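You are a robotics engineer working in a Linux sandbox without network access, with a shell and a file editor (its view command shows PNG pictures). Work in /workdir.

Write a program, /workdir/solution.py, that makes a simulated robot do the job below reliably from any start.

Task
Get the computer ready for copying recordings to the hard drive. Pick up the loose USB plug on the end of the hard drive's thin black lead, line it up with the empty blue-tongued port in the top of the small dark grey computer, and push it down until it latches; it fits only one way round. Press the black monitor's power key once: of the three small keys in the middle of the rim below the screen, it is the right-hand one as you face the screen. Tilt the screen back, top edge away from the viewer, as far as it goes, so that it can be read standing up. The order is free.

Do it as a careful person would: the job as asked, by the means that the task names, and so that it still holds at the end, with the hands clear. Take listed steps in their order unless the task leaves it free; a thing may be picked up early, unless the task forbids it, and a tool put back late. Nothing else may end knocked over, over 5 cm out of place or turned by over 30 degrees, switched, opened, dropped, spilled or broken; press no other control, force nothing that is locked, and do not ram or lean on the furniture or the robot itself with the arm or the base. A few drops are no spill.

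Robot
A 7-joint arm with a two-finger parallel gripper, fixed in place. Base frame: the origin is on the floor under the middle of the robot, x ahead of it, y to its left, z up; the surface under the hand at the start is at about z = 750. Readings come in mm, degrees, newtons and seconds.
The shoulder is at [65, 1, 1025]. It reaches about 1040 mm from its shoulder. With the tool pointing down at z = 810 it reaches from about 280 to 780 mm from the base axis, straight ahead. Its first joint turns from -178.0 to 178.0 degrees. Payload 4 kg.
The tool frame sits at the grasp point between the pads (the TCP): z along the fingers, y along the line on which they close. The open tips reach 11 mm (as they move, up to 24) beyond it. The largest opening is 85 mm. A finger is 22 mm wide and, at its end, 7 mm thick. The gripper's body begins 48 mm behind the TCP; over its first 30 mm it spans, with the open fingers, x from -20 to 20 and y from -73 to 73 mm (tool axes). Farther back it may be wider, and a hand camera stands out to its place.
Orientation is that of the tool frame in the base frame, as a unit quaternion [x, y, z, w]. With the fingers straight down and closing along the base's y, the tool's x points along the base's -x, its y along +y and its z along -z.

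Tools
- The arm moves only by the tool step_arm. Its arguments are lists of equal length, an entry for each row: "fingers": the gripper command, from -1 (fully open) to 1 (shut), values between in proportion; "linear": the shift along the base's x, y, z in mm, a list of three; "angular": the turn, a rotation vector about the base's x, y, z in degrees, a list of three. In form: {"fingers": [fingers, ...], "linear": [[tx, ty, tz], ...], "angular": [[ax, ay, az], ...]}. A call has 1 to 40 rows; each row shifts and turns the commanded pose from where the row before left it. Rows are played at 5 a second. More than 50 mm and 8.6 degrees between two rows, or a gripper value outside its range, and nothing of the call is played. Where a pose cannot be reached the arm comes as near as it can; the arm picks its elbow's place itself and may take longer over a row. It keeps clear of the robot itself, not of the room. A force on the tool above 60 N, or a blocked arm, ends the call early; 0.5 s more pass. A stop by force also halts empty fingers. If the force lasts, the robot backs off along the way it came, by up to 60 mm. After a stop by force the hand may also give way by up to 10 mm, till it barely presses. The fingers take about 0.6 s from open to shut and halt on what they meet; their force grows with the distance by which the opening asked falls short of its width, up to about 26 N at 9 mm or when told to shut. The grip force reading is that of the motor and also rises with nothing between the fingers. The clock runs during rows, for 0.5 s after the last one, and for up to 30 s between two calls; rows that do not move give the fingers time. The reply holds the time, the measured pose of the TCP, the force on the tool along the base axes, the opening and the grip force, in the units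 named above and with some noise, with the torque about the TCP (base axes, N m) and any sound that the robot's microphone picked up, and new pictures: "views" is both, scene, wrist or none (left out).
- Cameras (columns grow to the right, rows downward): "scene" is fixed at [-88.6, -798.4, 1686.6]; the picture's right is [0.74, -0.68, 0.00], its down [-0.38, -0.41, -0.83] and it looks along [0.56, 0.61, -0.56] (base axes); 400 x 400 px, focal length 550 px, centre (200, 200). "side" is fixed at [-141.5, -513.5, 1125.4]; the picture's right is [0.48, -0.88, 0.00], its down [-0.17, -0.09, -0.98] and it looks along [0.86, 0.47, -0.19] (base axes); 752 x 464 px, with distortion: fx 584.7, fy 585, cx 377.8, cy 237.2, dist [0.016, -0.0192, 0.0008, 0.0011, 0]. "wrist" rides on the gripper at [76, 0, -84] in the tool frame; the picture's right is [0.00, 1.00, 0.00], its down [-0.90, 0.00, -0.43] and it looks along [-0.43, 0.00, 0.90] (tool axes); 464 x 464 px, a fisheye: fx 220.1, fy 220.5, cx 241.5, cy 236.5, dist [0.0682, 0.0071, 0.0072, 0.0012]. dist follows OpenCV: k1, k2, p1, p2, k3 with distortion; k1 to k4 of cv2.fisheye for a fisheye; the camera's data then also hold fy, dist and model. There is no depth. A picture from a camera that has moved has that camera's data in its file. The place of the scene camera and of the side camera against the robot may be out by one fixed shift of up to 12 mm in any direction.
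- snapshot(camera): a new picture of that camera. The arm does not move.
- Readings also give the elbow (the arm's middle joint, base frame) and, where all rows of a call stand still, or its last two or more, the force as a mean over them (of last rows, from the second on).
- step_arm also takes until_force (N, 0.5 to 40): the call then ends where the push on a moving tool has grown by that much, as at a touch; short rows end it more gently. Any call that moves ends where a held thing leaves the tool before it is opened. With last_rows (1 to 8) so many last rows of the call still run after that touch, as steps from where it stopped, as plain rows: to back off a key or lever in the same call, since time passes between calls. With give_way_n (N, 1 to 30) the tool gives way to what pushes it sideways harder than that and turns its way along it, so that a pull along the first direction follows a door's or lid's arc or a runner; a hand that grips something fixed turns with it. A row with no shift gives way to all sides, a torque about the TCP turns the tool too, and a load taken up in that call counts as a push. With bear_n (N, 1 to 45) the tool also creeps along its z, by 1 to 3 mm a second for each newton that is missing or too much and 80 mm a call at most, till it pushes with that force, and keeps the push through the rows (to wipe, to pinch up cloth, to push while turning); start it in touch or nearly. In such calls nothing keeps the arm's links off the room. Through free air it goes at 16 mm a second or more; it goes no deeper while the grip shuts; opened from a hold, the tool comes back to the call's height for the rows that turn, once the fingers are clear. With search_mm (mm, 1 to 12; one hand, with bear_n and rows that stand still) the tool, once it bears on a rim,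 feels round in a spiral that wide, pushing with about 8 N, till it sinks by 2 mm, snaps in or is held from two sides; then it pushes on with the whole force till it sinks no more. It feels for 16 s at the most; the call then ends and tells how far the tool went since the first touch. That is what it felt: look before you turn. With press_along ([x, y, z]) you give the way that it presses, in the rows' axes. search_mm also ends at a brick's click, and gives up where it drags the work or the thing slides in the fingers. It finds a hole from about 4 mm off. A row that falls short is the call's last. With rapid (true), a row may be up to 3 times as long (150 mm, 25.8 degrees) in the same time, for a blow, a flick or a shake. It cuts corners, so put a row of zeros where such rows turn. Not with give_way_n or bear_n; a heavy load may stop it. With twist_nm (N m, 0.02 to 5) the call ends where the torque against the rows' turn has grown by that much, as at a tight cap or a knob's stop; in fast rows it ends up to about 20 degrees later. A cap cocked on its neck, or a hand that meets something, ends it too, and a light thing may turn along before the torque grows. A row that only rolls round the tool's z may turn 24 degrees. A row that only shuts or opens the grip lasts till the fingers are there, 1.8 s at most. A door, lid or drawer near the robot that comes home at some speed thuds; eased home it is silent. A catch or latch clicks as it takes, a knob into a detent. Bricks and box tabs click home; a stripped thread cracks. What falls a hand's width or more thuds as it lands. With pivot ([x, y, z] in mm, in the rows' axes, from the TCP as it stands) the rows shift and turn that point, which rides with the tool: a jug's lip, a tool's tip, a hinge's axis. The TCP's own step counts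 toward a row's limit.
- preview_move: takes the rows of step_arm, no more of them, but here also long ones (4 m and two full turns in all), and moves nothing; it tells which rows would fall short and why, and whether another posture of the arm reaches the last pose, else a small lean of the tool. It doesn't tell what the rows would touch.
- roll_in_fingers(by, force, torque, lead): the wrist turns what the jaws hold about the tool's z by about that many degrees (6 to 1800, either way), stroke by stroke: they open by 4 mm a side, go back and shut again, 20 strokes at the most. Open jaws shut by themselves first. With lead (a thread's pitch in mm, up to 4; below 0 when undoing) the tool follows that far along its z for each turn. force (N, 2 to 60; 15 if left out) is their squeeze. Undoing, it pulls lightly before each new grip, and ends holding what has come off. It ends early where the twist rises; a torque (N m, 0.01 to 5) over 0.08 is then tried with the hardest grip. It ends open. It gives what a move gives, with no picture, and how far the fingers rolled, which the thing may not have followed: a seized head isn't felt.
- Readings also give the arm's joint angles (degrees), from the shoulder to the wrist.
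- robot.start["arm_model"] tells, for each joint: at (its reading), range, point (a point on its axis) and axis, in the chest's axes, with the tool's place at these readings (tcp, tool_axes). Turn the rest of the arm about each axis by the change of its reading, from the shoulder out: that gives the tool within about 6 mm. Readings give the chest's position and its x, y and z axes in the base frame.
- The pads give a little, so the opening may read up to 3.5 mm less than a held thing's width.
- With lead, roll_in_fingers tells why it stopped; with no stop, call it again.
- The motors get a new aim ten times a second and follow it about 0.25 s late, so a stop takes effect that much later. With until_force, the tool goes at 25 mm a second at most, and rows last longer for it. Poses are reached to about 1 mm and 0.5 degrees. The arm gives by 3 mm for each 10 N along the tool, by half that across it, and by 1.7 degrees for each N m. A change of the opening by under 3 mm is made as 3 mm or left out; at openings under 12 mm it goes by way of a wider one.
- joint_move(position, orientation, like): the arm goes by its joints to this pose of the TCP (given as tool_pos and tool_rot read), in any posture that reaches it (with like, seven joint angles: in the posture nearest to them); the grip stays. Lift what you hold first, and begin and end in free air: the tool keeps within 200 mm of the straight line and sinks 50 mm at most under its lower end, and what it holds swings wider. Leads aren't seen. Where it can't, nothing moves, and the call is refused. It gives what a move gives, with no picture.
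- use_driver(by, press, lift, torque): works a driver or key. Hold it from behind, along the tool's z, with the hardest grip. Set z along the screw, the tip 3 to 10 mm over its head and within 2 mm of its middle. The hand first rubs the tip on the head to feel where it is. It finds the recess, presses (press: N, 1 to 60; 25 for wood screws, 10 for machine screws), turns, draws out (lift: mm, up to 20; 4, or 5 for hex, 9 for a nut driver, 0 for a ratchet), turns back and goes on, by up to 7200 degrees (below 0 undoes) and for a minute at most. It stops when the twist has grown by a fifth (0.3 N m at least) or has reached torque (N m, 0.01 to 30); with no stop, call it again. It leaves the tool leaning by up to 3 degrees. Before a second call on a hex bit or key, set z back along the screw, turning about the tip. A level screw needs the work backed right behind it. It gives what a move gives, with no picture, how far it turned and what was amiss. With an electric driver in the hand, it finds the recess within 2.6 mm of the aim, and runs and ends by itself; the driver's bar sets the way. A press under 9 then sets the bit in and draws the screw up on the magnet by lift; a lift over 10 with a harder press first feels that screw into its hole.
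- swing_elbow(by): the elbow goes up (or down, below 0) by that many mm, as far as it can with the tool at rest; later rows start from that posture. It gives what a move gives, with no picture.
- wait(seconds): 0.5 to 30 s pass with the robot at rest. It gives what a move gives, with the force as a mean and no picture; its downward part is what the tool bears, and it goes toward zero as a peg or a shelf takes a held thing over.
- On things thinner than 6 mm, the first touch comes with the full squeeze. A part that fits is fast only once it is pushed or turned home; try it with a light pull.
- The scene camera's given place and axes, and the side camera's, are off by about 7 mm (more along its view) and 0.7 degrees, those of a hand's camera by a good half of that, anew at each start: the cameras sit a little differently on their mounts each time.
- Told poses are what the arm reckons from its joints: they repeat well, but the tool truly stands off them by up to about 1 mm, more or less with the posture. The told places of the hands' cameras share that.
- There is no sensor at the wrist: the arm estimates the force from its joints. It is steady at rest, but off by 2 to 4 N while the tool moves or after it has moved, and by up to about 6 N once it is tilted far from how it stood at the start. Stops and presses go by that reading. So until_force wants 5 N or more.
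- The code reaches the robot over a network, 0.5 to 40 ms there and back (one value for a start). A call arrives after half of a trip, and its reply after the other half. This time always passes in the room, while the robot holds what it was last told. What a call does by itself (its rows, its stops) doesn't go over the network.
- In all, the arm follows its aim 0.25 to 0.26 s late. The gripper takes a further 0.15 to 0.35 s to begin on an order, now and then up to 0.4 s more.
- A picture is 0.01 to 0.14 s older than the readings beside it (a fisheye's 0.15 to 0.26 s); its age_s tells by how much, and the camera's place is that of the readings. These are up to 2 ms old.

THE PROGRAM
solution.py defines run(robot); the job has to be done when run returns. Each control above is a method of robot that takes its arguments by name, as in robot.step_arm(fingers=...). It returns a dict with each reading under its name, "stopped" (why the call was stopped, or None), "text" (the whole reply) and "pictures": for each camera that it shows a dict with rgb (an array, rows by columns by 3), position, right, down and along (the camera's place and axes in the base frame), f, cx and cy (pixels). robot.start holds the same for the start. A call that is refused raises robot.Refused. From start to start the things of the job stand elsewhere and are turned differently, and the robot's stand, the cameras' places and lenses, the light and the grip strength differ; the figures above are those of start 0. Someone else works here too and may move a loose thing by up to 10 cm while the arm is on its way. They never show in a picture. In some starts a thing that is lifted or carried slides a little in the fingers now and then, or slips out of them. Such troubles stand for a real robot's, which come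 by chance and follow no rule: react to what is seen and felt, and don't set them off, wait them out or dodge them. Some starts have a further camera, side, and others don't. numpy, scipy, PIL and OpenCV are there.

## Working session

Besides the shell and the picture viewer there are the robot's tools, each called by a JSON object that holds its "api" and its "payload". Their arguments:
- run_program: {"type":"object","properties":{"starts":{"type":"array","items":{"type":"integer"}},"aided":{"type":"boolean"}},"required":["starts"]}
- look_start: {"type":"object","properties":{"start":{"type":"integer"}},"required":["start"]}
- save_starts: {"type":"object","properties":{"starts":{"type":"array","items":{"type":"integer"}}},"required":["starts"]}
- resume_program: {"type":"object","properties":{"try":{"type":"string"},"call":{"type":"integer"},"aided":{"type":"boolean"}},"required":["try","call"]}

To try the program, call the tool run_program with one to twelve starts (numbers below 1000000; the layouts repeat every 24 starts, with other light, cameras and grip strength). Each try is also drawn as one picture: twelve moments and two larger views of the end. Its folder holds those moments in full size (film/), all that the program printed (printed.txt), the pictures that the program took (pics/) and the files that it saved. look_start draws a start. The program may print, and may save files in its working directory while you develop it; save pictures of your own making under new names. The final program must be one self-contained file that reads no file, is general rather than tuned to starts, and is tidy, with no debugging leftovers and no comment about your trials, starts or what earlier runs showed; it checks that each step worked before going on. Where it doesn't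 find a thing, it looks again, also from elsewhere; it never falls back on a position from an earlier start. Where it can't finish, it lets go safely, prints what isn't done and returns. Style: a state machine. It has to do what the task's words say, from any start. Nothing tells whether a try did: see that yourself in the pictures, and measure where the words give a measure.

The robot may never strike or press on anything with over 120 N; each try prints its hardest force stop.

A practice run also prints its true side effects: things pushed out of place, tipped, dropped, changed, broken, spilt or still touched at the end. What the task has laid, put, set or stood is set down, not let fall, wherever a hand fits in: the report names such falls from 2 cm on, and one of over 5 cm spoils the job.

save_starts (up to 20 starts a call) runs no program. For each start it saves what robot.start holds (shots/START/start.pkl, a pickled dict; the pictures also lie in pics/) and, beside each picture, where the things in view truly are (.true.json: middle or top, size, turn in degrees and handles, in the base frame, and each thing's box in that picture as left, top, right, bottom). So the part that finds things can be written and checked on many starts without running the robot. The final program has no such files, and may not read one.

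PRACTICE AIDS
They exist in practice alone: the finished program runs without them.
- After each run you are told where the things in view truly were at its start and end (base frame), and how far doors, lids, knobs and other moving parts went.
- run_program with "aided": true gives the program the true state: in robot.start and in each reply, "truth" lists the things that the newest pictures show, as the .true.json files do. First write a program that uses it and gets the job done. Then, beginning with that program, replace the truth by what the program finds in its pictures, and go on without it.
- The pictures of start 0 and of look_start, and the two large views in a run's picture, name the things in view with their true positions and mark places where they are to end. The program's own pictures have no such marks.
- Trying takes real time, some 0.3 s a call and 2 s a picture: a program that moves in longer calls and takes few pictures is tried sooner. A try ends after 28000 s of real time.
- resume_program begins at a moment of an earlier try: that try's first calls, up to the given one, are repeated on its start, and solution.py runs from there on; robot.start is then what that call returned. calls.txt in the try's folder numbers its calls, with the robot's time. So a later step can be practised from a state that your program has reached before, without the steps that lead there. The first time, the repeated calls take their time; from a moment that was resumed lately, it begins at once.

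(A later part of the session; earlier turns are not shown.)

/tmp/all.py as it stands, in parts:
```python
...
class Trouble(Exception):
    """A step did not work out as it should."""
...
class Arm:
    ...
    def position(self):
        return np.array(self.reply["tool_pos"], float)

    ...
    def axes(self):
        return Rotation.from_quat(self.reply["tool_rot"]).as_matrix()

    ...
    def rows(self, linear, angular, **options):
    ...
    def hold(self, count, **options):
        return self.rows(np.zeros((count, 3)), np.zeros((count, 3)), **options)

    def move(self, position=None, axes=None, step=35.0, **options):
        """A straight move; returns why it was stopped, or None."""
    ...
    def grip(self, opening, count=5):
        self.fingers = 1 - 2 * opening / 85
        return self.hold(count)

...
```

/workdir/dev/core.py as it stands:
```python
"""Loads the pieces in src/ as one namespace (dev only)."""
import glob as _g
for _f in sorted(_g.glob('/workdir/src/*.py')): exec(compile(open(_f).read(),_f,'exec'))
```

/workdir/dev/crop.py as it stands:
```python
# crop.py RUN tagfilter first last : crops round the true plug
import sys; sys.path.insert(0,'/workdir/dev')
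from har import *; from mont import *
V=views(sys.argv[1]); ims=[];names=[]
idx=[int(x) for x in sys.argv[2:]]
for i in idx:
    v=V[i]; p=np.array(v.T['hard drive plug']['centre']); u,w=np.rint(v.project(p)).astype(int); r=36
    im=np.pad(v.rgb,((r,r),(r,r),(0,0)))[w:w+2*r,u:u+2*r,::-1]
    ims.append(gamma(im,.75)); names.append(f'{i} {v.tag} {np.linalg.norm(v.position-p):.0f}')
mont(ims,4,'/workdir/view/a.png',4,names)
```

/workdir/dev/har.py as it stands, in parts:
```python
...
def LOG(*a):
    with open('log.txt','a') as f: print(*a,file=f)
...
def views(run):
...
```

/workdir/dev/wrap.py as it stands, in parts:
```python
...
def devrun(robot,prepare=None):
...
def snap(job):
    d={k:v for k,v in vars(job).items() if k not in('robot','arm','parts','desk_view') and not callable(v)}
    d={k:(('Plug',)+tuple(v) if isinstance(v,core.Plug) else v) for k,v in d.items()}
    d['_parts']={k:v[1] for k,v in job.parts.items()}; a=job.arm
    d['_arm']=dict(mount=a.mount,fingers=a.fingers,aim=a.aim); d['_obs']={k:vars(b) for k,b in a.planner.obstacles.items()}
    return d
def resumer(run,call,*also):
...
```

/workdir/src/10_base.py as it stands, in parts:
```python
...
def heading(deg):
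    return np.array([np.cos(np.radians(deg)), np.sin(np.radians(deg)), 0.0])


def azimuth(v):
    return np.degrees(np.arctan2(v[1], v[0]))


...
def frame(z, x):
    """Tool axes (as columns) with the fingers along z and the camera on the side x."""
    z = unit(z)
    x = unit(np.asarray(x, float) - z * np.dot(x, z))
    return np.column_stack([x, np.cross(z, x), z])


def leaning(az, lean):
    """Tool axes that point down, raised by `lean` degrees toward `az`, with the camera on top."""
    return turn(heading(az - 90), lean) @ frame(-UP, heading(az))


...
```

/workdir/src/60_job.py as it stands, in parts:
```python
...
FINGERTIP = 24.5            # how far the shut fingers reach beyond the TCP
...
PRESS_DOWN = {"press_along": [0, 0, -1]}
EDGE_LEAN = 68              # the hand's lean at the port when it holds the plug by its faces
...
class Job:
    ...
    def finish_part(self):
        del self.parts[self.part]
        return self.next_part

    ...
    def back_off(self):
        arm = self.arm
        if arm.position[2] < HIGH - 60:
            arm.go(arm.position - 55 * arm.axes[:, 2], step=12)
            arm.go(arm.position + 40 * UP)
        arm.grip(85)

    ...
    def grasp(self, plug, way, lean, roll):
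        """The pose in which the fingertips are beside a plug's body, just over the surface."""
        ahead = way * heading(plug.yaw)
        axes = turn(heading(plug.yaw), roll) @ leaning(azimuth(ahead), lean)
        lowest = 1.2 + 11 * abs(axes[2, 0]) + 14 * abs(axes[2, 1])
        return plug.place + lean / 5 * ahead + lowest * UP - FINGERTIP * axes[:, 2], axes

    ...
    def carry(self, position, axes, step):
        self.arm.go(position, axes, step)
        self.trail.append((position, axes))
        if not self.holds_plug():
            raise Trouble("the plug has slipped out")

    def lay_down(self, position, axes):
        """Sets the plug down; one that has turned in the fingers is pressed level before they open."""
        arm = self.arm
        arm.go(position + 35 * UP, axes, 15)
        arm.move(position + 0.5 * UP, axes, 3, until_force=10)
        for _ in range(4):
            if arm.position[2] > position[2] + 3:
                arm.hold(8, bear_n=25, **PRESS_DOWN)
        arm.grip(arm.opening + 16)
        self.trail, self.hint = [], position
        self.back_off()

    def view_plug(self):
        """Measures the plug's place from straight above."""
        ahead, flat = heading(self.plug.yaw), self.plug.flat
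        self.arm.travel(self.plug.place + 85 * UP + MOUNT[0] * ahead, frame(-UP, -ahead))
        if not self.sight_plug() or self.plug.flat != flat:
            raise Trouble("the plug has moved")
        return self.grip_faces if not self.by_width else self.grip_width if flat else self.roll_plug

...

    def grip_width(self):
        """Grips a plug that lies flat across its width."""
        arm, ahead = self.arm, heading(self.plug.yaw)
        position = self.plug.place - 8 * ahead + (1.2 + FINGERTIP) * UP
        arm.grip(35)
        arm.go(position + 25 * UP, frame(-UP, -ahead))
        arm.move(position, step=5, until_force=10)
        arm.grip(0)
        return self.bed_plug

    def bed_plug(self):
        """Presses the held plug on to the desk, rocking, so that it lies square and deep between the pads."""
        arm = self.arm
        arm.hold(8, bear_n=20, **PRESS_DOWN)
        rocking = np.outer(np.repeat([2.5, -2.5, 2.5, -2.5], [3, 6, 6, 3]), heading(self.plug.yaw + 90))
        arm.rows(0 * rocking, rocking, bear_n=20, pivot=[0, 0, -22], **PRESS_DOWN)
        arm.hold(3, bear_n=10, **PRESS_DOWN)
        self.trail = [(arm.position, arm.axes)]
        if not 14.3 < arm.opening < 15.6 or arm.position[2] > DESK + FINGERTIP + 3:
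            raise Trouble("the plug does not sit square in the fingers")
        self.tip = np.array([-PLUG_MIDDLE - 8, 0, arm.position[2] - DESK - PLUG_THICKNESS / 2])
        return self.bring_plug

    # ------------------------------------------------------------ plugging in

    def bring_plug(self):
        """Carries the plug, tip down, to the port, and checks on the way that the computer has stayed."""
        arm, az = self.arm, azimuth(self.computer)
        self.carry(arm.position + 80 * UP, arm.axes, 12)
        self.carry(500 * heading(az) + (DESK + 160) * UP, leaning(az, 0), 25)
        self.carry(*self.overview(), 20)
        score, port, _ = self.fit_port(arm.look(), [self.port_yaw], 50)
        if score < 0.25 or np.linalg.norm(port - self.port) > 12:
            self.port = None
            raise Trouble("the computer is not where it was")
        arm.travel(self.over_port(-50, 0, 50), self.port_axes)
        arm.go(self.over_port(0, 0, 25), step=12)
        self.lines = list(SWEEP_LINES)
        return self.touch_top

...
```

```bash
cd /workdir && cut -c1-170 runs/074_start261/log.txt | grep -v 'drive\|find_port' | sed 's/ q \[[^]]*\]//' | head -150
```

```text
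== recover call 0
1 step_ 173.3 [827.1, 191.9, 924.1] F [0.6, -0.9, -0.7] o 14.8 35.0   
2 step_ 174.0 [827.1, 192.2, 927.4] F [0.3, -0.6, 0.0] o 14.8 34.5   
3 joint 176.8 [840.6, 217.4, 974.9] F [1.3, -1.2, 1.4] o 14.8 34.6   
4 joint 179.6 [765.5, 134.4, 1029.9] F [0.6, -0.2, 1.1] o 14.8 35.0   
5 step_ 180.3 [766.2, 135.4, 1029.6] F [1.0, -0.6, 1.2] o 14.8 34.3   
6 step_ 184.1 [492.0, 87.3, 910.0] F [0.9, -0.9, -0.1] o 14.8 34.9   
7 step_ 188.2 [490.8, 137.8, 854.8] F [1.4, 0.1, 1.1] o 14.8 34.5   
8 step_ 189.5 [491.4, 137.9, 809.3] F [1.3, -0.7, 1.4] o 14.8 34.5   
9 step_ 191.7 [492.1, 139.2, 796.4] F [2.2, 0.3, 4.4] o 14.8 34.9 stopped in row 8: the force on the tool changed by as much as was aske
10 step_ 193.9 [493.4, 145.9, 783.3] F [0.8, 11.3, 17.7] o 14.8 34.9   
11 step_ 196.0 [493.2, 141.0, 773.6] F [-1.1, 4.4, 24.6] o 14.8 34.7   
12 step_ 198.8 [491.7, 140.1, 773.9] F [0.5, 0.0, -0.4] o 30.8 0.0   
13 step_ 200.3 [490.3, 136.8, 816.7] F [0.6, -1.6, -0.6] o 30.8 0.2   
14 step_ 201.3 [491.3, 139.8, 829.6] F [0.4, 0.2, -0.9] o 30.8 0.0   
15 step_ 202.2 [491.5, 139.8, 869.9] F [1.3, -1.2, 0.4] o 30.8 0.0   
16 step_ 204.5 [491.1, 139.5, 869.2] F [1.8, -1.1, -0.9] o 85.2 0.1   
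17 step_ 206.1 [491.1, 139.5, 869.2] F [1.6, -1.1, -0.9] o 85.2 0.1   
18 step_ 207.6 [490.3, 140.6, 924.7] F [-0.1, -1.5, 0.1] o 85.2 0.0   
19 step_ 208.5 [490.2, 140.3, 965.0] F [0.4, -1.4, -1.0] o 85.2 0.0   
20 step_ 210.1 [490.5, 140.4, 964.5] F [0.5, -1.5, -0.7] o 85.2 0.1   
== next_part call 20
== seek_plug call 20
21 joint 213.2 [475.2, 119.0, 927.7] F [0.6, -0.3, -0.4] o 85.2 0.0   
22 joint 216.4 [445.6, 124.5, 913.9] F [2.0, -0.3, 0.2] o 85.2 0.0   
23 step_ 217.5 [445.7, 124.6, 913.9] F [2.1, -0.4, 0.1] o 85.2 0.1   PIC
  # plug [477.0, 131.0, 764.0] [748.0, 779.0] in tool [-25.7   2.7 151.1]
  # find_plug 1.66 [476.6 133.7 750. ] 164 flat
24 joint 221.6 [435.0, 122.0, 865.2] F [2.6, -0.3, 0.7] o 85.2 0.1   
25 step_ 222.7 [435.4, 122.1, 864.5] F [2.6, -0.8, 1.1] o 85.2 0.0   PIC
  # plug [477.0, 131.0, 764.0] [748.0, 779.0] in tool [  6.    2.3 108.9]
  # find_plug 1.65 [476.7 132.6 750. ] 162 flat
26 joint 224.1 [435.5, 121.4, 874.8] F [1.0, -0.4, 0.9] o 85.2 0.0   
27 step_ 225.2 [435.6, 121.5, 874.7] F [0.9, -0.3, 0.9] o 85.2 0.1   PIC
  # plug [477.0, 131.0, 764.0] [748.0, 779.0] in tool [  2.5   1.7 118.5]
  # find_plug 1.6 [476.7 132.6 750. ] 162 flat
  # label_shows -0.01
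== choose_spot call 27
== check_lie call 27
28 joint 226.3 [435.6, 121.5, 874.7] F [1.0, -0.4, 0.9] o 85.2 0.1   
29 step_ 227.5 [435.6, 121.5, 874.7] F [1.0, -0.4, 0.9] o 85.2 0.1   PIC
  # plug [477.0, 131.0, 764.0] [748.0, 779.0] in tool [  2.5   1.7 118.5]
  # label_shows -0.01
== view_plug call 29
30 joint 230.0 [404.4, 156.7, 834.5] F [1.2, 1.4, -0.6] o 85.2 0.1   
31 step_ 231.1 [404.5, 156.7, 834.6] F [1.1, 1.5, -0.7] o 85.2 0.0   PIC
  # plug [477.0, 131.0, 764.0] [748.0, 779.0] in tool [76.8  1.8 70.7]
  # find_plug 1.77 [475.4 132.  750. ] 164 flat
== grip_width call 31
32 step_ 233.8 [404.5, 156.7, 834.6] F [1.2, 1.4, -0.7] o 34.8 0.1   
33 step_ 235.1 [483.1, 129.0, 800.4] F [1.7, -0.4, -0.2] o 34.8 0.1   
34 step_ 236.6 [482.7, 129.0, 775.7] F [0.4, -0.4, 0.5] o 34.8 0.1   
35 step_ 238.7 [482.9, 129.2, 775.9] F [1.2, 0.4, -0.2] o 16.8 34.7   
== bed_plug call 35
36 step_ 240.9 [482.8, 129.7, 773.5] F [-3.9, -2.5, 19.9] o 16.4 34.8   
37 step_ 245.0 [483.8, 130.0, 773.6] F [-2.7, -0.8, 18.1] o 16.4 34.9   
38 step_ 246.1 [483.8, 129.9, 773.6] F [-0.1, 0.8, 10.3] o 16.4 35.2   
!! bed_plug the plug does not sit square in the fingers
== recover call 38
39 step_ 247.3 [482.9, 129.4, 804.1] F [1.8, -0.7, -0.6] o 15.2 5.7   
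40 step_ 248.0 [483.7, 130.2, 809.2] F [1.7, -1.4, -0.1] o 15.2 35.1   
41 step_ 250.6 [483.9, 129.7, 786.2] F [0.7, -0.7, 3.5] o 15.2 34.8 stopped in row 11: the force on the tool changed by as much as was ask
42 step_ 252.8 [483.6, 130.7, 782.6] F [-5.4, -1.5, 22.9] o 15.2 35.2   
43 step_ 254.9 [481.8, 131.6, 773.8] F [-7.8, -0.3, 21.4] o 14.8 35.2   
44 step_ 257.7 [481.3, 131.3, 774.0] F [1.0, -0.4, -0.2] o 30.8 0.1   
45 step_ 259.3 [483.0, 129.4, 820.3] F [1.5, -1.3, 1.8] o 30.8 0.1   
46 step_ 260.0 [481.5, 131.6, 829.2] F [0.9, -1.0, 0.8] o 30.8 0.1   
47 step_ 260.9 [482.0, 131.2, 870.0] F [1.2, -0.1, 0.2] o 30.8 0.1   
48 step_ 263.3 [481.7, 131.9, 868.8] F [1.6, -0.1, -0.4] o 85.2 0.0   
49 step_ 264.8 [481.7, 131.9, 868.8] F [1.7, -0.2, -0.4] o 85.2 0.1   
50 step_ 266.3 [481.3, 131.4, 924.4] F [-0.1, -1.2, -0.9] o 85.2 0.0   
51 step_ 267.2 [481.7, 131.3, 965.1] F [1.4, -0.5, -1.3] o 85.2 0.0   
52 step_ 268.8 [481.8, 131.4, 964.6] F [1.4, -0.4, -1.1] o 85.2 0.0   
== next_part call 52
== seek_plug call 52
53 joint 271.7 [439.3, 117.3, 914.0] F [-0.3, -2.1, -0.3] o 85.2 0.0   
54 step_ 272.8 [439.5, 117.5, 914.1] F [0.9, -1.1, -0.4] o 85.2 0.1   PIC
  # plug [473.0, 133.0, 763.0] [748.0, 778.0] in tool [-21.   -5.7 154. ]
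  # find_plug 1.7 [473.1 135.8 750. ] 166 flat
55 joint 277.0 [431.9, 124.6, 865.1] F [0.6, -1.2, 2.0] o 85.2 0.0   
56 step_ 278.1 [432.1, 124.5, 865.4] F [0.6, -1.1, 2.2] o 85.2 0.1   PIC
  # plug [473.0, 133.0, 763.0] [748.0, 778.0] in tool [  3.5   3.  110.5]
  # find_plug 1.77 [473.5 135.2 750. ] 168 flat
== choose_spot call 56
== check_lie call 56
57 joint 279.5 [432.1, 123.7, 875.4] F [0.8, -0.6, -0.4] o 85.2 0.0   
58 step_ 280.6 [432.2, 123.7, 875.2] F [0.9, -0.6, -0.4] o 85.2 0.1   PIC
  # plug [473.0, 133.0, 763.0] [748.0, 778.0] in tool [  0.4   2.2 119.7]
  # label_shows -0.01
== view_plug call 58
59 joint 282.8 [399.0, 151.1, 834.4] F [0.9, -1.4, 0.1] o 85.2 0.0   
60 step_ 284.0 [399.2, 151.0, 834.7] F [0.9, -1.3, 0.0] o 85.2 0.1   PIC
  # plug [473.0, 133.0, 763.0] [748.0, 778.0] in tool [76.1  2.6 71.5]
  # find_plug 1.82 [471.5 135.1 750. ] 168 flat
== grip_width call 60
61 step_ 286.6 [399.2, 151.0, 834.7] F [0.9, -1.4, 0.1] o 35.6 0.0   
62 step_ 287.7 [479.5, 132.9, 801.0] F [1.2, -0.7, -1.4] o 35.6 0.1   
63 step_ 289.5 [479.1, 133.4, 775.3] F [0.5, -0.5, 0.7] o 35.2 0.1   
64 step_ 291.4 [479.0, 133.4, 775.3] F [0.4, -0.4, 0.8] o 16.4 35.3   
== bed_plug call 64
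65 step_ 293.5 [479.2, 133.8, 773.8] F [-3.5, -2.6, 19.6] o 16.0 35.3   
66 step_ 297.8 [480.4, 134.2, 773.9] F [-2.7, -2.3, 16.9] o 15.2 34.7   
67 step_ 298.9 [480.4, 134.2, 773.9] F [-0.7, -1.4, 9.4] o 15.2 35.0   
== bring_plug call 67
68 step_ 300.8 [478.9, 133.1, 848.6] F [1.4, -0.1, 0.6] o 15.2 34.7   
69 step_ 301.6 [480.4, 134.6, 854.2] F [0.2, -0.9, -0.9] o 15.2 35.1   
70 step_ 302.9 [492.4, 86.6, 910.2] F [0.7, 0.1, -0.9] o 15.2 34.8   
71 step_ 306.6 [766.9, 135.0, 1030.0] F [1.2, -0.4, 1.0] o 15.2 34.8   
72 step_ 307.7 [766.6, 135.0, 1029.8] F [1.1, -0.3, 0.8] o 15.2 34.0   PIC
  # plug [772.0, 135.0, 1018.0] [1003.0, 1033.0] in tool [-5.2  0.9 11.9]
73 joint 311.0 [807.4, 235.5, 984.0] F [0.2, 0.0, 2.4] o 15.2 34.8   
74 joint 313.9 [766.5, 196.6, 959.9] F [0.3, -0.7, 0.7] o 14.8 34.7   
75 step_ 315.4 [817.2, 191.7, 935.7] F [0.0, -1.7, 2.3] o 14.8 34.9   
== touch_top call 75
76 step_ 316.6 [826.2, 191.2, 923.7] F [1.0, -1.9, 1.4] o 14.8 34.9   
77 step_ 322.5 [826.0, 190.9, 907.0] F [1.5, -0.4, 1.4] o 14.8 34.5 stopped in row 27: the force on the tool changed by as much as was ask
  # nudge [ 9.7 -0.3 -3. ] [0.4 1.5 0. ] 
78 step_ 323.6 [825.9, 190.9, 907.0] F [0.0, -0.9, 4.8] o 14.8 35.0   
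  # nudge [ 9.7 -0.3 -2.9] [-1.1  0.9  3.4] 
== sweep call 78
79 step_ 324.8 [825.7, 190.9, 907.0] F [2.9, -0.7, 3.7] o 14.8 34.3   
  # nudge [ 9.5 -0.3 -2.9] [1.8 1.4 2.3] 
80 step_ 325.9 [824.7, 191.1, 907.1] F [3.6, -1.8, 4.3] o 14.8 35.2   
  # nudge [ 8.6 -0.2 -2.8] [2.6 0.3 2.9] 
81 step_ 327.0 [823.4, 191.5, 907.1] F [3.5, -1.3, 4.7] o 14.8 34.8   
  # nudge [ 7.2  0.1 -2.8] [2.4 0.8 3.3] 
82 step_ 328.2 [821.3, 191.9, 907.1] F [2.4, -1.3, 4.4] o 14.8 34.6   
  # nudge [ 5.1  0.3 -2.8] [1.3 0.7 3. ] 
83 step_ 329.3 [819.9, 192.1, 907.1] F [3.3, -1.0, 4.2] o 14.8 34.7   
  # nudge [ 3.7  0.4 -2.8] [2.2 1.1 2.8] 
84 step_ 330.4 [817.7, 192.1, 907.0] F [1.3, -1.6, 5.7] o 14.8 34.8   
  # nudge [ 1.5  0.2 -2.9] [0.3 0.3 4.3] 
85 step_ 331.6 [817.5, 192.0, 907.0] F [2.3, -1.5, 5.3] o 14.8 35.2   
  # nudge [ 1.3  0.  -2.9] [1.3 0.5 3.9] 
86 step_ 332.7 [816.1, 191.9, 907.4] F [1.8, -1.3, 4.1] o 14.8 35.2   
  # nudge [-0.1 -0.2 -2.5] [0.7 0.7 2.7] 
87 step_ 333.8 [814.1, 192.0, 907.1] F [3.9, -1.1, 6.0] o 14.8 34.6   
  # nudge [-2.1 -0.3 -2.8] [2.8 1.  4.6] 
88 step_ 335.0 [812.7, 192.1, 907.2] F [4.0, -1.4, 4.5] o 14.8 34.9   
  # nudge [-3.5 -0.3 -2.7] [2.9 0.8 3.1] 
89 step_ 336.1 [811.9, 192.1, 907.1] F [4.3, -1.2, 4.4] o 14.8 34.8   
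  # nudge [-4.3 -0.3 -2.8] [3.2 1.  3. ] 
90 step_ 337.2 [809.8, 192.3, 907.0] F [3.5, -0.9, 4.1] o 14.8 34.8   
  # nudge [-6.3 -0.3 -2.8] [2.4 1.2 2.7] 
91 step_ 338.4 [808.3, 192.4, 907.1] F [3.7, -2.2, 4.5] o 14.8 34.6   
  # nudge [-7.9 -0.4 -2.8] [ 2.7 -0.1  3.1] 
92 step_ 339.5 [806.3, 192.8, 907.3] F [3.8, -0.9, 5.5] o 14.8 35.0   
  # nudge [-9.9 -0.2 -2.6] [2.7 1.2 4.1] 
93 step_ 340.6 [804.9, 193.0, 906.9] F [3.2, -2.1, 5.2] o 14.8 34.4   
  # nudge [-11.3  -0.1  -3. ] [ 2.2 -0.   3.8] 
```

```bash
cd /workdir
python3 - <<'E'
p='/workdir/src/60_job.py'; s=open(p).read()
old=s[s.index("    def lay_down(self"):s.index("    def view_plug(self")]
new='''    def lay_down(self, position, axes):
        """Sets the plug down; if one end comes first, it is levered level before the fingers open."""
        arm = self.arm
        arm.go(position + 35 * UP, axes, 15)
        arm.move(position + 0.5 * UP, axes, 3, until_force=10)
        for _ in range(4):
            if arm.position[2] > position[2] + 3:
                arm.hold(6, bear_n=18, **PRESS_DOWN)
        arm.grip(arm.opening + 16)
        self.trail, self.hint = [], position
        self.back_off()

'''
s=s.replace(old,new)
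s=s.replace('''        arm, az = self.arm, azimuth(self.computer)
        self.carry(arm.position + 80''','''        arm, az = self.arm, azimuth(self.computer)
        # Should it have to be laid back, the tip goes first: a plug set down on its rear end kinks its lead.
        self.trail = [self.grasp(self.plug, -1, 45 if self.by_width else EDGE_LEAN - 45, 0)]
        self.carry(arm.position + 80''')
open(p,'w').write(s)
E
cat > solution.py <<'E'
import sys; sys.path.insert(0,'/workdir/dev')
from wrap import *
def prep(job):
    first=resumer('071_start261',73)(job)
    job.finish_part=lambda: None
    job.finish_part.__name__='done'
    job.parts={job.part:job.parts[job.part]}
    job.parts[job.part][1]=5
    job.trail[0]=job.grasp(job.plug,-1,45,0)
    return first
def run(robot): devrun(robot,prep)
E
cat > dev/sl.sh <<'E'
#!/bin/bash
# compact state log with true plug
grep -E '^==|^!!|# plug|END|CRASH|snap|# TRUE' runs/$1/log.txt | sed -E 's/\.0\b//g; s/^[0-9]+ step_.*snap.*/SNAP/; s/ call / /' | awk '{k=$0; sub(/in tool.*/,"",k); if(k!=p) print; p=k}' | tr '\n' ';' | sed 's/== //g; s/  # //g' | fold -w 4000; echo
E
chmod +x dev/sl.sh
```

```text
(no output)
```

{"api": "resume_program", "payload": {"try": "071_start261", "call": 73, "aided": true}}

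```text
start 261: the program ran to its end; ended at 399 s after 125 calls; force stops 0; side effects: none; picture: runs/075_start261/film.png
truly, at the start (base frame, mm): hard drive plug middle [442.0, -209.0, 757.0], turned 33.0 degrees; small computer middle [905.0, 158.0, 815.0], turned -95.0 degrees; monitor screen middle [636.0, -384.0, 962.0], turned to 0.0 degrees (shut -15.0, open 4.0); hard drive lead middle [540.0, -77.0, 753.0]; spruce ukulele e string tuning peg middle [548.0, 289.0, 765.0], turned to 0.0 degrees (shut 0.0, open 360.0); external hard drive middle [690.0, -75.0, 758.0], turned -90.0 degrees; spruce ukulele a string tuning peg middle [548.0, 323.0, 774.0], turned to 0.0 degrees (shut 0.0, open 360.0)
truly, at the end (base frame, mm): hard drive plug middle [501.0, 155.0, 757.0], turned -120.0 degrees; small computer middle [905.0, 158.0, 815.0], turned -95.0 degrees; monitor screen middle [636.0, -384.0, 962.0], turned to 0.0 degrees (shut -15.0, open 4.0)
truly, parts that move: monitor screen turns from -15 (shut) to 4 (open) degrees: 0 at the start, 0 to 0 on the way, 0 at the end; spruce ukulele e string tuning peg turns from 0 (shut) to 360 (open) degrees: 0 at the start, 0 to 0 on the way, 0 at the end; spruce ukulele a string tuning peg turns from 0 (shut) to 360 (open) degrees: 0 at the start, 0 to 0 on the way, 0 at the end; capo lever turns from 0 (shut) to -24 (open) degrees: 0 at the start, 0 to 0 on the way, 0 at the end; pliers handle turns from 0 (shut) to 62 (open) degrees: -0 at the start, -0 to -0 on the way, -0 at the end; tuner display turns from -150 (shut) to 150 (open) degrees: -0 at the start, -0 to -0 on the way, -0 at the end; spruce ukulele e string slides from 0 (shut) to 3 (open) mm: 0 at the start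, 0 to 0 on the way, 0 at the end; spruce ukulele c string slides from 0 (shut) to 3 (open) mm: 0 at the start, 0 to 0 on the way, 0 at the end
bed_plug the plug does not sit square in the fingers
bed_plug the plug does not sit square in the fingers
bed_plug the plug does not sit square in the fingers
bed_plug the plug does not sit square in the fingers
END ['the plug is not latched in its port']
```

```bash
cd /workdir && dev/sl.sh 075_start261; cut -c1-150 runs/075_start261/log.txt | grep -v 'drive\|find_port' | sed 's/ q \[[^]]*\]//' | sed -n '7,16p;36,56p'; python3 - <<'E'
import sys; sys.path.insert(0,'dev')
from har import *
for i,v in enumerate(views('075_start261')[:26]):
    t=v.T.get('hard drive plug'); print(i,v.tag,t and (t['centre'],t.get('tilt'),t['yaw']))
E
python3 dev/crop.py 075_start261 0 1 2 3 4 5 6 7
```

```text
recover 0;next_part 19;find_port 19;seek_plug 19;plug [496, 153, 757] [750, 764] in tool [-15.   -1.6 163.3];choose_spot 24;check_lie 24;plug [496, 153, 757] [750, 764] in tool [ -0.1   2.3 125.5];view_plug 26;plug [496, 153, 757] [750, 764] in tool [78.2  1.1 78.3];grip_width 28;bed_plug 32;!! bed_plug the plug does not sit square in the fingers;recover 35;next_part 46;find_port 46;seek_plug 46;plug [496, 153, 757] [750, 764] in tool [-17.5  -4.9 161.8];choose_spot 50;check_lie 50;plug [496, 153, 757] [750, 764] in tool [  0.4   1.8 125.6];view_plug 52;plug [496, 153, 757] [750, 764] in tool [77.2  1.1 77.7];grip_width 54;bed_plug 58;!! bed_plug the plug does not sit square in the fingers;recover 61;next_part 72;find_port 72;seek_plug 72;plug [498, 154, 757] [750, 764] in tool [-15.3  -3.1 163. ];choose_spot 76;check_lie 76;plug [498, 154, 757] [750, 764] in tool [  0.1   2.9 125.6];view_plug 78;plug [498, 154, 757] [750, 764] in tool [77.9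  1.4 77.9];grip_width 80;bed_plug 84;!! bed_plug the plug does not sit square in the fingers;recover 87;next_part 98;find_port 98;seek_plug 98;plug [499, 154, 757] [750, 764] in tool [-16.5  -4.2 162. ];choose_spot 102;check_lie 102;plug [499, 154, 757] [750, 764] in tool [  0.3   1.8 125.1];view_plug 104;plug [499, 154, 757] [750, 764] in tool [77.6  1.5 77.8];grip_width 106;bed_plug 110;!! bed_plug the plug does not sit square in the fingers;recover 113;next_part 124;withdraw 124;END ['the plug is not latched in its port'];
6 step_ 184.0 [491.6, 86.7, 909.7] F [1.2, -0.8, -0.3] o 14.8 35.2   
7 step_ 188.1 [492.2, 137.0, 854.4] F [1.9, -0.6, 0.7] o 14.8 34.3   
8 step_ 190.2 [497.2, 151.7, 812.3] F [-0.6, 0.2, -0.9] o 14.8 34.5   
9 step_ 193.2 [498.0, 153.9, 779.4] F [1.5, 3.9, 3.5] o 14.8 34.7   
10 step_ 194.9 [498.1, 153.6, 776.5] F [-0.1, 2.4, 17.2] o 14.8 34.9   
11 step_ 197.2 [498.0, 153.8, 776.7] F [1.5, 0.4, -1.3] o 30.8 0.1   
12 step_ 198.8 [501.2, 190.4, 806.1] F [0.3, -1.2, -1.2] o 30.8 0.0   
13 step_ 199.5 [502.4, 193.1, 815.7] F [0.9, -0.6, -0.5] o 30.8 0.2   
14 step_ 200.4 [502.3, 193.4, 855.7] F [0.7, -1.6, -1.8] o 30.8 0.0   
15 step_ 202.6 [502.4, 193.1, 855.4] F [1.3, -1.7, -1.6] o 85.2 0.0   
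  # plug [496.0, 153.0, 757.0] [750.0, 764.0] in tool [ -0.1   2.3 125.5]
  # label_shows -0.03
== view_plug call 26
27 joint 225.9 [433.1, 200.0, 835.0] F [0.9, -0.1, -0.8] o 85.2 0.0   
28 step_ 227.0 [433.1, 200.0, 835.0] F [1.0, 0.0, -0.8] o 85.2 0.0   PIC
  # plug [496.0, 153.0, 757.0] [750.0, 764.0] in tool [78.2  1.1 78.3]
  # find_plug 1.97 [493.4 154.1 750. ] 144 flat
== grip_width call 28
29 step_ 229.2 [433.1, 200.0, 835.0] F [1.0, 0.0, -0.8] o 34.8 0.0   
30 step_ 230.4 [500.2, 149.5, 801.0] F [1.3, -0.2, 0.4] o 34.8 0.0   
31 step_ 232.1 [500.3, 149.0, 775.1] F [0.1, -1.2, 0.9] o 34.8 0.1   
32 step_ 234.0 [500.0, 149.1, 776.3] F [0.5, -1.0, 0.2] o 16.8 34.9   
== bed_plug call 32
33 step_ 236.2 [499.8, 148.7, 773.5] F [-6.0, -4.2, 19.2] o 16.4 34.7   
34 step_ 240.3 [501.0, 149.1, 773.5] F [-1.9, -1.2, 17.2] o 16.0 35.2   
35 step_ 241.4 [501.1, 149.1, 773.5] F [0.7, -1.4, 8.8] o 16.0 34.6   
!! bed_plug the plug does not sit square in the fingers
== recover call 35
36 step_ 242.6 [500.8, 149.2, 803.6] F [0.2, -1.1, -1.0] o 16.0 35.1   
37 step_ 243.3 [500.4, 148.8, 808.0] F [1.2, -1.1, 0.2] o 16.0 35.3   
38 step_ 246.2 [500.2, 149.5, 773.7] F [0.7, -0.1, 1.1] o 16.0 34.6   
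0 seek_plug ([496.0, 153.0, 757.0], 90, -125.0)
1 seek_plug ([496.0, 153.0, 757.0], 90, -125.0)
2 check_lie ([496.0, 153.0, 757.0], 90, -125.0)
3 view_plug ([496.0, 153.0, 757.0], 90, -125.0)
4 seek_plug ([496.0, 153.0, 757.0], 90, -122.0)
5 seek_plug ([496.0, 153.0, 757.0], 90, -122.0)
6 check_lie ([496.0, 153.0, 757.0], 90, -122.0)
7 view_plug ([496.0, 153.0, 757.0], 90, -122.0)
8 seek_plug ([498.0, 154.0, 757.0], 90, -120.0)
9 seek_plug ([498.0, 154.0, 757.0], 90, -120.0)
10 check_lie ([498.0, 154.0, 757.0], 90, -120.0)
11 view_plug ([498.0, 154.0, 757.0], 90, -120.0)
12 seek_plug ([499.0, 154.0, 757.0], 90, -120.0)
13 seek_plug ([499.0, 154.0, 757.0], 90, -120.0)
14 check_lie ([499.0, 154.0, 757.0], 90, -120.0)
15 view_plug ([499.0, 154.0, 757.0], 90, -120.0)
```

View /workdir/view/a.png

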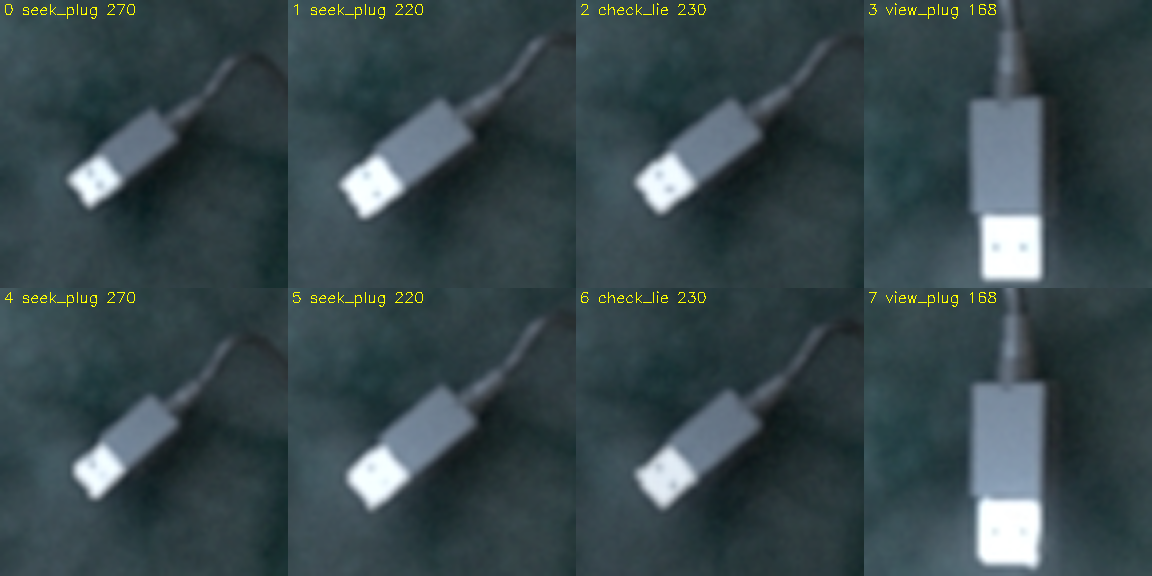

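```bash
cd /workdir && python3 - <<'E'
p='/workdir/src/60_job.py'; s=open(p).read()
old=s[s.index("    def grip_width(self"):s.index("    # ------------------------------------------------------------ plugging in")]
new='''    def grip_width(self):
        """Grips a plug that lies flat across its width, high enough for the desk to right it if it leans."""
        arm, ahead = self.arm, heading(self.plug.yaw)
        position = self.plug.place - 8 * ahead + (4 + FINGERTIP) * UP
        arm.grip(35)
        arm.go(position + 25 * UP, frame(-UP, -ahead))
        arm.move(position, step=5, until_force=10)
        arm.grip(0)
        return self.bed_plug

    def bed_plug(self):
        """Presses the held plug on to the desk, rocking, so that it lies square and deep between the pads."""
        arm = self.arm
        self.trail = [self.grasp(self.plug, -1, 0, 40)]     # let go in this pose, it rolls back on to its edge
        rocking = np.outer(np.repeat([2.5, -2.5, 2.5, -2.5], [3, 6, 6, 3]), heading(self.plug.yaw + 90))
        for _ in range(3):
            arm.hold(8, bear_n=20, **PRESS_DOWN)
            arm.rows(0 * rocking, rocking, bear_n=20, pivot=[0, 0, -22], **PRESS_DOWN)
            arm.hold(3, bear_n=10, **PRESS_DOWN)
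            if 14.3 < arm.opening < 15.6 and arm.position[2] < DESK + FINGERTIP + 3:
                self.tip = np.array([-PLUG_MIDDLE - 8, 0, arm.position[2] - DESK - PLUG_THICKNESS / 2])
                return self.bring_plug
        raise Trouble("the plug does not sit square in the fingers")

'''
s=s.replace(old,new)
open(p,'w').write(s)
E
cat > solution.py <<'E'
import sys; sys.path.insert(0,'/workdir/dev')
from wrap import *
def prep(job):
    first=resumer('075_start261',28,'071_start261')(job)
    job.finish_part=lambda: None
    job.finish_part.__name__='done'
    job.parts={job.part:job.parts[job.part]}
    job.parts[job.part][1]=5
    return first
def run(robot): devrun(robot,prep)
E
sed -n '99,103p' runs/075_start261/calls.txt | cut -c1-150
```

```text
99 222.3 s step_arm
100 225.9 s joint_move
101 227.0 s step_arm
102 229.2 s step_arm
103 230.4 s step_arm
```

{"api": "resume_program", "payload": {"try": "075_start261", "call": 101, "aided": true}}

```text
start 261: the program ran to its end; ended at 300 s after 46 calls; force stops 0; side effects: none; picture: runs/076_start261/film.png
truly, at the start (base frame, mm): hard drive plug middle [442.0, -209.0, 757.0], turned 33.0 degrees; small computer middle [905.0, 158.0, 815.0], turned -95.0 degrees; monitor screen middle [636.0, -384.0, 962.0], turned to 0.0 degrees (shut -15.0, open 4.0); hard drive lead middle [540.0, -77.0, 753.0]; spruce ukulele e string tuning peg middle [548.0, 289.0, 765.0], turned to 0.0 degrees (shut 0.0, open 360.0); external hard drive middle [690.0, -75.0, 758.0], turned -90.0 degrees; spruce ukulele a string tuning peg middle [548.0, 323.0, 774.0], turned to 0.0 degrees (shut 0.0, open 360.0)
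truly, at the end (base frame, mm): hard drive plug middle [838.0, 189.0, 891.0], turned -95.0 degrees; small computer middle [905.0, 158.0, 815.0], turned -95.0 degrees; monitor screen middle [636.0, -384.0, 962.0], turned to 0.0 degrees (shut -15.0, open 4.0); computer power button middle [832.0, 122.0, 881.0], slid to -0.0 (shut 0.0, open 2.0); hard drive lead middle [772.0, 105.0, 830.0]; capo lever middle [739.0, 215.0, 755.0], turned to 0.0 degrees (shut 0.0, open -24.0); ukulele capo middle [732.0, 242.0, 755.0], turned -90.0 degrees; video plug middle [959.0, 82.0, 895.0], turned -95.0 degrees; wax tin lid middle [785.0, 385.0, 768.0], turned -90.0 degrees; wax tin middle [785.0, 385.0, 760.0], turned -90.0 degrees; stubby screwdriver middle [925.0, 320.0, 766.0], turned -65.0 degrees; external hard drive middle [726.0, -31.0, 758.0], turned -143.0 degrees; spruce ukulele a string tuning peg middle [548.0, 323.0, 774.0], turned to 0.0 degrees (shut 0.0, open 360.0); computer cord middle [1013.0, -7.0, 792.0]; monitor video lead middle [781.0, -124.0, 786.0]; polishing sponge middle [785.0, 510.0, 764.0]
truly, parts that move: monitor screen turns from -15 (shut) to 4 (open) degrees: 0 at the start, 0 to 0 on the way, 0 at the end; spruce ukulele e string tuning peg turns from 0 (shut) to 360 (open) degrees: 0 at the start, 0 to 0 on the way, 0 at the end; spruce ukulele a string tuning peg turns from 0 (shut) to 360 (open) degrees: 0 at the start, 0 to 0 on the way, 0 at the end; capo lever turns from 0 (shut) to -24 (open) degrees: 0 at the start, 0 to 0 on the way, 0 at the end; pliers handle turns from 0 (shut) to 62 (open) degrees: -0 at the start, -0 to -0 on the way, -0 at the end; tuner display turns from -150 (shut) to 150 (open) degrees: -0 at the start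, -0 to -0 on the way, -0 at the end; spruce ukulele e string slides from 0 (shut) to 3 (open) mm: 0 at the start, 0 to 0 on the way, 0 at the end; spruce ukulele c string slides from 0 (shut) to 3 (open) mm: 0 at the start, 0 to 0 on the way, 0 at the end
END ['the plug is not latched in its port']
```

```bash
cd /workdir && dev/sl.sh 076_start261; cut -c1-120 runs/076_start261/log.txt | grep -v 'drive\|find_port' | sed 's/ q \[[^]]*\]//' | sed -n '2,16p'; grep -n 'shift_plug' -A22 runs/062_start210/log.txt | cut -c1-130 | sed 's/ q \[[^]]*\]//' | head -30
```

```text
grip_width 0;bed_plug 4;bring_plug 7;plug [777, 136, 1013] [994, 1032] in tool [-5.   0.6 19.7];touch_top 15;sweep 18;push_home 24;SNAP;let_go 34;plug [838, 189, 891] [868, 915] in tool [-47.1   1.8  75.6];plug_stands 0.56;done 46;END ['the plug is not latched in its port'];
1 step_ 229.4 [433.1, 200.4, 835.1] F [1.7, -1.0, -0.1] o 34.8 0.0   
2 step_ 230.6 [500.3, 149.3, 803.3] F [0.6, -0.8, 0.7] o 34.8 0.0   
3 step_ 232.1 [500.2, 149.1, 778.5] F [-0.2, -1.2, 0.9] o 34.8 0.1   
4 step_ 234.0 [500.4, 149.0, 779.4] F [1.2, -0.1, 2.4] o 15.2 35.0   
== bed_plug call 4
5 step_ 236.2 [501.1, 149.4, 778.5] F [-2.8, -1.9, 20.4] o 15.6 34.7   
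6 step_ 240.3 [501.8, 148.9, 773.6] F [-1.3, -2.0, 16.8] o 14.8 35.0   
7 step_ 241.4 [501.8, 148.9, 773.7] F [0.4, -1.4, 9.5] o 14.8 34.5   
== bring_plug call 7
8 step_ 243.3 [500.7, 149.2, 848.5] F [1.1, -0.1, 0.0] o 14.8 34.5   
9 step_ 244.1 [501.4, 149.0, 854.0] F [1.7, -0.8, 1.3] o 14.8 34.7   
10 step_ 246.2 [492.5, 87.0, 910.3] F [1.4, -1.9, -0.5] o 14.8 34.5   
11 step_ 250.0 [766.0, 134.8, 1029.7] F [0.2, -0.5, 1.9] o 14.8 34.7   
12 step_ 251.2 [765.8, 134.6, 1029.9] F [0.5, -0.5, 2.2] o 14.8 34.6   PIC
  # plug [777.0, 136.0, 1013.0] [994.0, 1032.0] in tool [-5.   0.6 19.7]
56:== shift_plug call 29
57-30 joint 74.1 [361.5, 290.4, 896.0] F [0.2, 0.6, 0.6] o 85.3 0.0   
58-31 joint 77.3 [411.1, 61.2, 822.6] F [0.2, -0.4, 0.5] o 85.3 0.1   
59-32 step_ 78.4 [411.1, 61.6, 822.4] F [0.2, -0.4, 0.5] o 85.3 0.0   PIC
60-  # plug [442.0, 41.0, 757.0] [750.0, 765.0] in tool [-6.6 -1.  74.9]
61-  # find_plug 1.93 [442.4  42.3 750. ] 184 edge
62-33 step_ 81.4 [411.2, 61.6, 822.5] F [0.2, -0.4, 0.5] o 31.5 0.0   
63-34 step_ 82.5 [425.5, 55.3, 799.4] F [-2.4, 0.3, 2.5] o 31.5 0.1   
64-35 step_ 84.2 [436.3, 49.8, 781.8] F [0.2, 0.2, 2.0] o 31.5 0.0   
65-36 step_ 86.2 [436.3, 49.8, 781.8] F [0.6, -0.6, 1.8] o 8.0 35.5   
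66-37 step_ 88.2 [436.2, 49.4, 841.9] F [-0.2, 0.8, 1.4] o 8.0 36.0   
67-38 step_ 90.1 [382.1, 170.1, 841.3] F [1.6, 1.1, 2.1] o 7.6 35.9   
68-39 step_ 91.8 [328.3, 290.7, 837.7] F [1.1, 1.6, 1.4] o 7.6 35.7   
69-40 step_ 93.0 [327.8, 289.9, 797.6] F [-0.2, 1.0, 0.9] o 7.6 35.4   
70-41 step_ 95.2 [327.8, 290.6, 783.2] F [0.7, 0.7, 2.1] o 7.6 36.2 stopped in row 7: the force 
71-42 step_ 97.1 [327.9, 290.6, 783.2] F [0.1, 0.3, 1.1] o 23.5 0.1   
72-43 step_ 98.8 [305.6, 303.5, 831.3] F [0.2, 0.5, 0.7] o 23.5 0.0   
73-44 step_ 99.7 [305.4, 303.0, 872.1] F [-0.9, 0.9, 2.1] o 23.5 0.0   
74-45 step_ 102.3 [305.5, 302.8, 871.6] F [-0.3, -0.3, 1.8] o 85.3 0.0   
75-46 step_ 103.4 [305.5, 302.9, 871.6] F [-0.2, -0.3, 1.8] o 85.3 0.1   PIC
76-  # plug [335.0, 290.0, 757.0] [750.0, 765.0] in tool [-25.7  -3.8 116.2]
77-  # drive [690.0, 175.0, 758.0] -90.0
78-  # find_plug 1.69 [335.2 288.8 750. ] 134 edge
```

```bash
cd /workdir
grep '^==' runs/071_start261/log.txt | head -12 | tr '\n' ' '; cat > dev/exp_shift.py <<'E'
import sys; sys.path.insert(0,'/workdir/dev')
from wrap import *
RUN,CALL=@RUN@,@CALL@
def truth(job,tag):
    a=job.arm; a.hold(1,views='wrist'); t={x['name']:x for x in a.reply['truth']}.get('hard drive plug')
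    LOG('  # TRUE',tag,a.reply['time'],a.opening,t and (a.axes.T@(t['centre']-a.position),t['centre'][2],t['tilt'],t['yaw']))
    return t
def prep(job):
    resumer(RUN,CALL)(job)
    lay=job.lay_down
    def lay2(p,R):
        truth(job,'held'); lay(p,R); truth(job,'laid')
    job.lay_down=lay2
    spot=job.spot; n=[0]
    def again():
        n[0]+=1
        if n[0]>10: return None
        job.spot=core.Plug(spot.place+(n[0]%2)*np.array([-40,-90,0]),spot.yaw+(n[0]%2)*40,False)
        job.roll=0
        return job.shift_plug
    job.check_lie=again
    job.parts={job.part:job.parts[job.part]}
    job.parts[job.part][1]=3
    return job.shift_plug
def run(robot): devrun(robot,prep)
E
c=$(grep -m1 '== shift_plug' runs/071_start261/log.txt | awk '{print $4}'); sed "s/@RUN@/'071_start261'/; s/@CALL@/$c/" dev/exp_shift.py > solution.py; echo CALL $c
```

```text
== next_part call 0 == survey call 0 == next_part call 10 == find_port call 10 == seek_plug call 19 == choose_spot call 25 == check_lie call 28 == shift_plug call 28 == check_lie call 47 == view_plug call 49 == roll_plug call 52 == bed_plug call 60 CALL 28
```

{"api": "resume_program", "payload": {"try": "071_start261", "call": 28, "aided": true}}

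```text
start 261: the program ran to its end; ended at 422 s after 208 calls; force stops 0; side effects: none; picture: runs/077_start261/film.png
truly, at the start (base frame, mm): hard drive plug middle [442.0, -209.0, 757.0], turned 33.0 degrees; small computer middle [905.0, 158.0, 815.0], turned -95.0 degrees; monitor screen middle [636.0, -384.0, 962.0], turned to 0.0 degrees (shut -15.0, open 4.0); hard drive lead middle [540.0, -77.0, 753.0]; spruce ukulele e string tuning peg middle [548.0, 289.0, 765.0], turned to 0.0 degrees (shut 0.0, open 360.0); external hard drive middle [690.0, -75.0, 758.0], turned -90.0 degrees; spruce ukulele a string tuning peg middle [548.0, 323.0, 774.0], turned to 0.0 degrees (shut 0.0, open 360.0)
truly, at the end (base frame, mm): hard drive plug middle [499.0, 143.0, 758.0], turned -174.0 degrees; small computer middle [905.0, 158.0, 815.0], turned -95.0 degrees; monitor screen middle [636.0, -384.0, 962.0], turned to 0.0 degrees (shut -15.0, open 4.0); spruce ukulele a string tuning peg middle [548.0, 323.0, 774.0], turned to 0.0 degrees (shut 0.0, open 360.0); spruce ukulele c string tuning peg middle [632.0, 289.0, 766.0], turned to -0.0 degrees (shut 0.0, open 360.0); hard drive lead middle [604.0, 15.0, 753.0]; spruce ukulele g string tuning peg middle [632.0, 323.0, 774.0], turned to -0.0 degrees (shut 0.0, open 360.0); capo lever middle [739.0, 215.0, 755.0], turned to 0.0 degrees (shut 0.0, open -24.0); ukulele capo middle [732.0, 242.0, 755.0], turned -90.0 degrees; external hard drive middle [690.0, -75.0, 758.0], turned -90.0 degrees; wax tin lid middle [785.0, 385.0, 768.0], turned -90.0 degrees; wax tin middle [785.0, 385.0, 760.0], turned -90.0 degrees; spruce ukulele c string middle [595.0, 553.0, 816.0], slid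 to 0.0 (shut 0.0, open 3.0); spruce ukulele g string middle [606.0, 553.0, 816.0], slid to 0.0 (shut 0.0, open 3.0); monitor video lead middle [781.0, -124.0, 786.0]
truly, parts that move: monitor screen turns from -15 (shut) to 4 (open) degrees: 0 at the start, 0 to 0 on the way, 0 at the end; spruce ukulele e string tuning peg turns from 0 (shut) to 360 (open) degrees: 0 at the start, 0 to 0 on the way, 0 at the end; spruce ukulele a string tuning peg turns from 0 (shut) to 360 (open) degrees: 0 at the start, 0 to 0 on the way, 0 at the end; capo lever turns from 0 (shut) to -24 (open) degrees: 0 at the start, 0 to 0 on the way, 0 at the end; spruce ukulele a string slides from 0 (shut) to 3 (open) mm: 0 at the start, 0 to 0 on the way, 0 at the end; spruce ukulele e string slides from 0 (shut) to 3 (open) mm: 0 at the start, 0 to 0 on the way, 0 at the end; spruce ukulele c string slides from 0 (shut) to 3 (open) mm: 0 at the start, 0 to 0 on the way, 0 at the end; spruce ukulele g string slides from 0 (shut) to 3 (open) mm: 0 at the start, 0 to 0 on the way, 0 at the end
END ['the plug is not latched in its port']
```

```bash
cd /workdir && grep -E 'TRUE|!!' runs/077_start261/log.txt | sed 's/array//; s/  # TRUE //'; awk '/ o [0-9.]+ [0-9.]+ q/{for(i=1;i<=NF;i++) if($i=="o"){o=$(i+1);g=$(i+2)}; if(o>5&&o<19&&g<30) print $1,$3,o,g}' runs/077_start261/log.txt
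```

```text
held 97.0 7.6 (([-4.6, -0.5, 21.5]), 817.0, 90, -60.0)
laid 108.3 85.2 (([-25.3,   0.9, 110.3]), 758.0, 90, 174.0)
held 130.3 7.6 (([-7. ,  0.1, 23. ]), 815.0, 99, -11.0)
laid 150.4 85.2 (([-29.7,   1.6, 110.7]), 758.0, 90, -151.0)
held 168.0 7.6 (([-4.4, -0.2, 20.8]), 818.0, 92, -58.0)
laid 179.1 85.2 (([-24.8,   0.3, 110.2]), 758.0, 90, -178.0)
held 198.1 7.6 (([-6.1, -0.2, 22.7]), 815.0, 92, 0.0)
laid 210.8 85.2 (([-28.2,   1. , 110.5]), 758.0, 90, -147.0)
held 230.0 7.6 (([-4.7, -0.9, 20.3]), 818.0, 90, 34.0)
laid 241.5 85.2 (([-24.8,   2.4, 110.3]), 758.0, 90, -175.0)
held 259.9 8.0 (([-6.8,  0.3, 20.7]), 816.0, 93, -16.0)
laid 271.7 85.2 (([-28.7,   0.3, 107.9]), 758.0, 90, -148.0)
held 289.6 7.6 (([-5.2, -0.4, 19.8]), 818.0, 90, -24.0)
laid 300.9 85.2 (([-26. ,   0.4, 111.9]), 758.0, 90, -175.0)
held 319.5 7.6 (([-4.7,  0.1, 20.8]), 817.0, 90, 86.0)
laid 331.1 85.2 (([-31.2,  -0.6, 108.5]), 758.0, 90, -146.0)
held 349.7 7.6 (([-5. , -0.1, 21.4]), 817.0, 92, -62.0)
laid 361.0 85.2 (([-24.8,   2.2, 109.5]), 758.0, 90, -175.0)
held 379.0 7.6 (([-6. , -0.1, 20.7]), 817.0, 95, -13.0)
laid 390.8 85.2 (([-30.1,  -0.9, 107.3]), 758.0, 90, -147.0)
held 409.4 7.6 (([-4. , -0.8, 20.5]), 818.0, 91, -41.0)
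laid 420.7 85.2 (([-24.7,   0.7, 110.4]), 758.0, 90, -174.0)
```

```bash
cd /workdir && cat > dev/exp_edge.py <<'E'
import sys; sys.path.insert(0,'/workdir/dev')
from wrap import *
RUN,CALL='071_start261',47
def truth(job,tag):
    a=job.arm; a.hold(1,views='wrist'); t={x['name']:x for x in a.reply['truth']}.get('hard drive plug')
    LOG('  # TRUE',tag,a.reply['time'],a.opening,t and (a.axes.T@(t['centre']-a.position),t['centre'][2],t['tilt'],t['yaw']))
    return t
def prep(job):
    resumer(RUN,CALL)(job)
    lay=job.lay_down
    def lay2(p,R):
        lay(p,R); truth(job,'laid')
    job.lay_down=lay2
    job.by_width=False; job.port_axes=core.leaning(core.azimuth(job.inward),core.EDGE_LEAN)
    def touch_top():
        truth(job,'port'); raise core.Trouble('bench')
    job.touch_top=touch_top
    job.parts={job.part:job.parts[job.part]}
    job.parts[job.part][1]=7
    return job.check_lie
def run(robot): devrun(robot,prep)
E
cp dev/exp_edge.py solution.py
```

```text
(no output)
```

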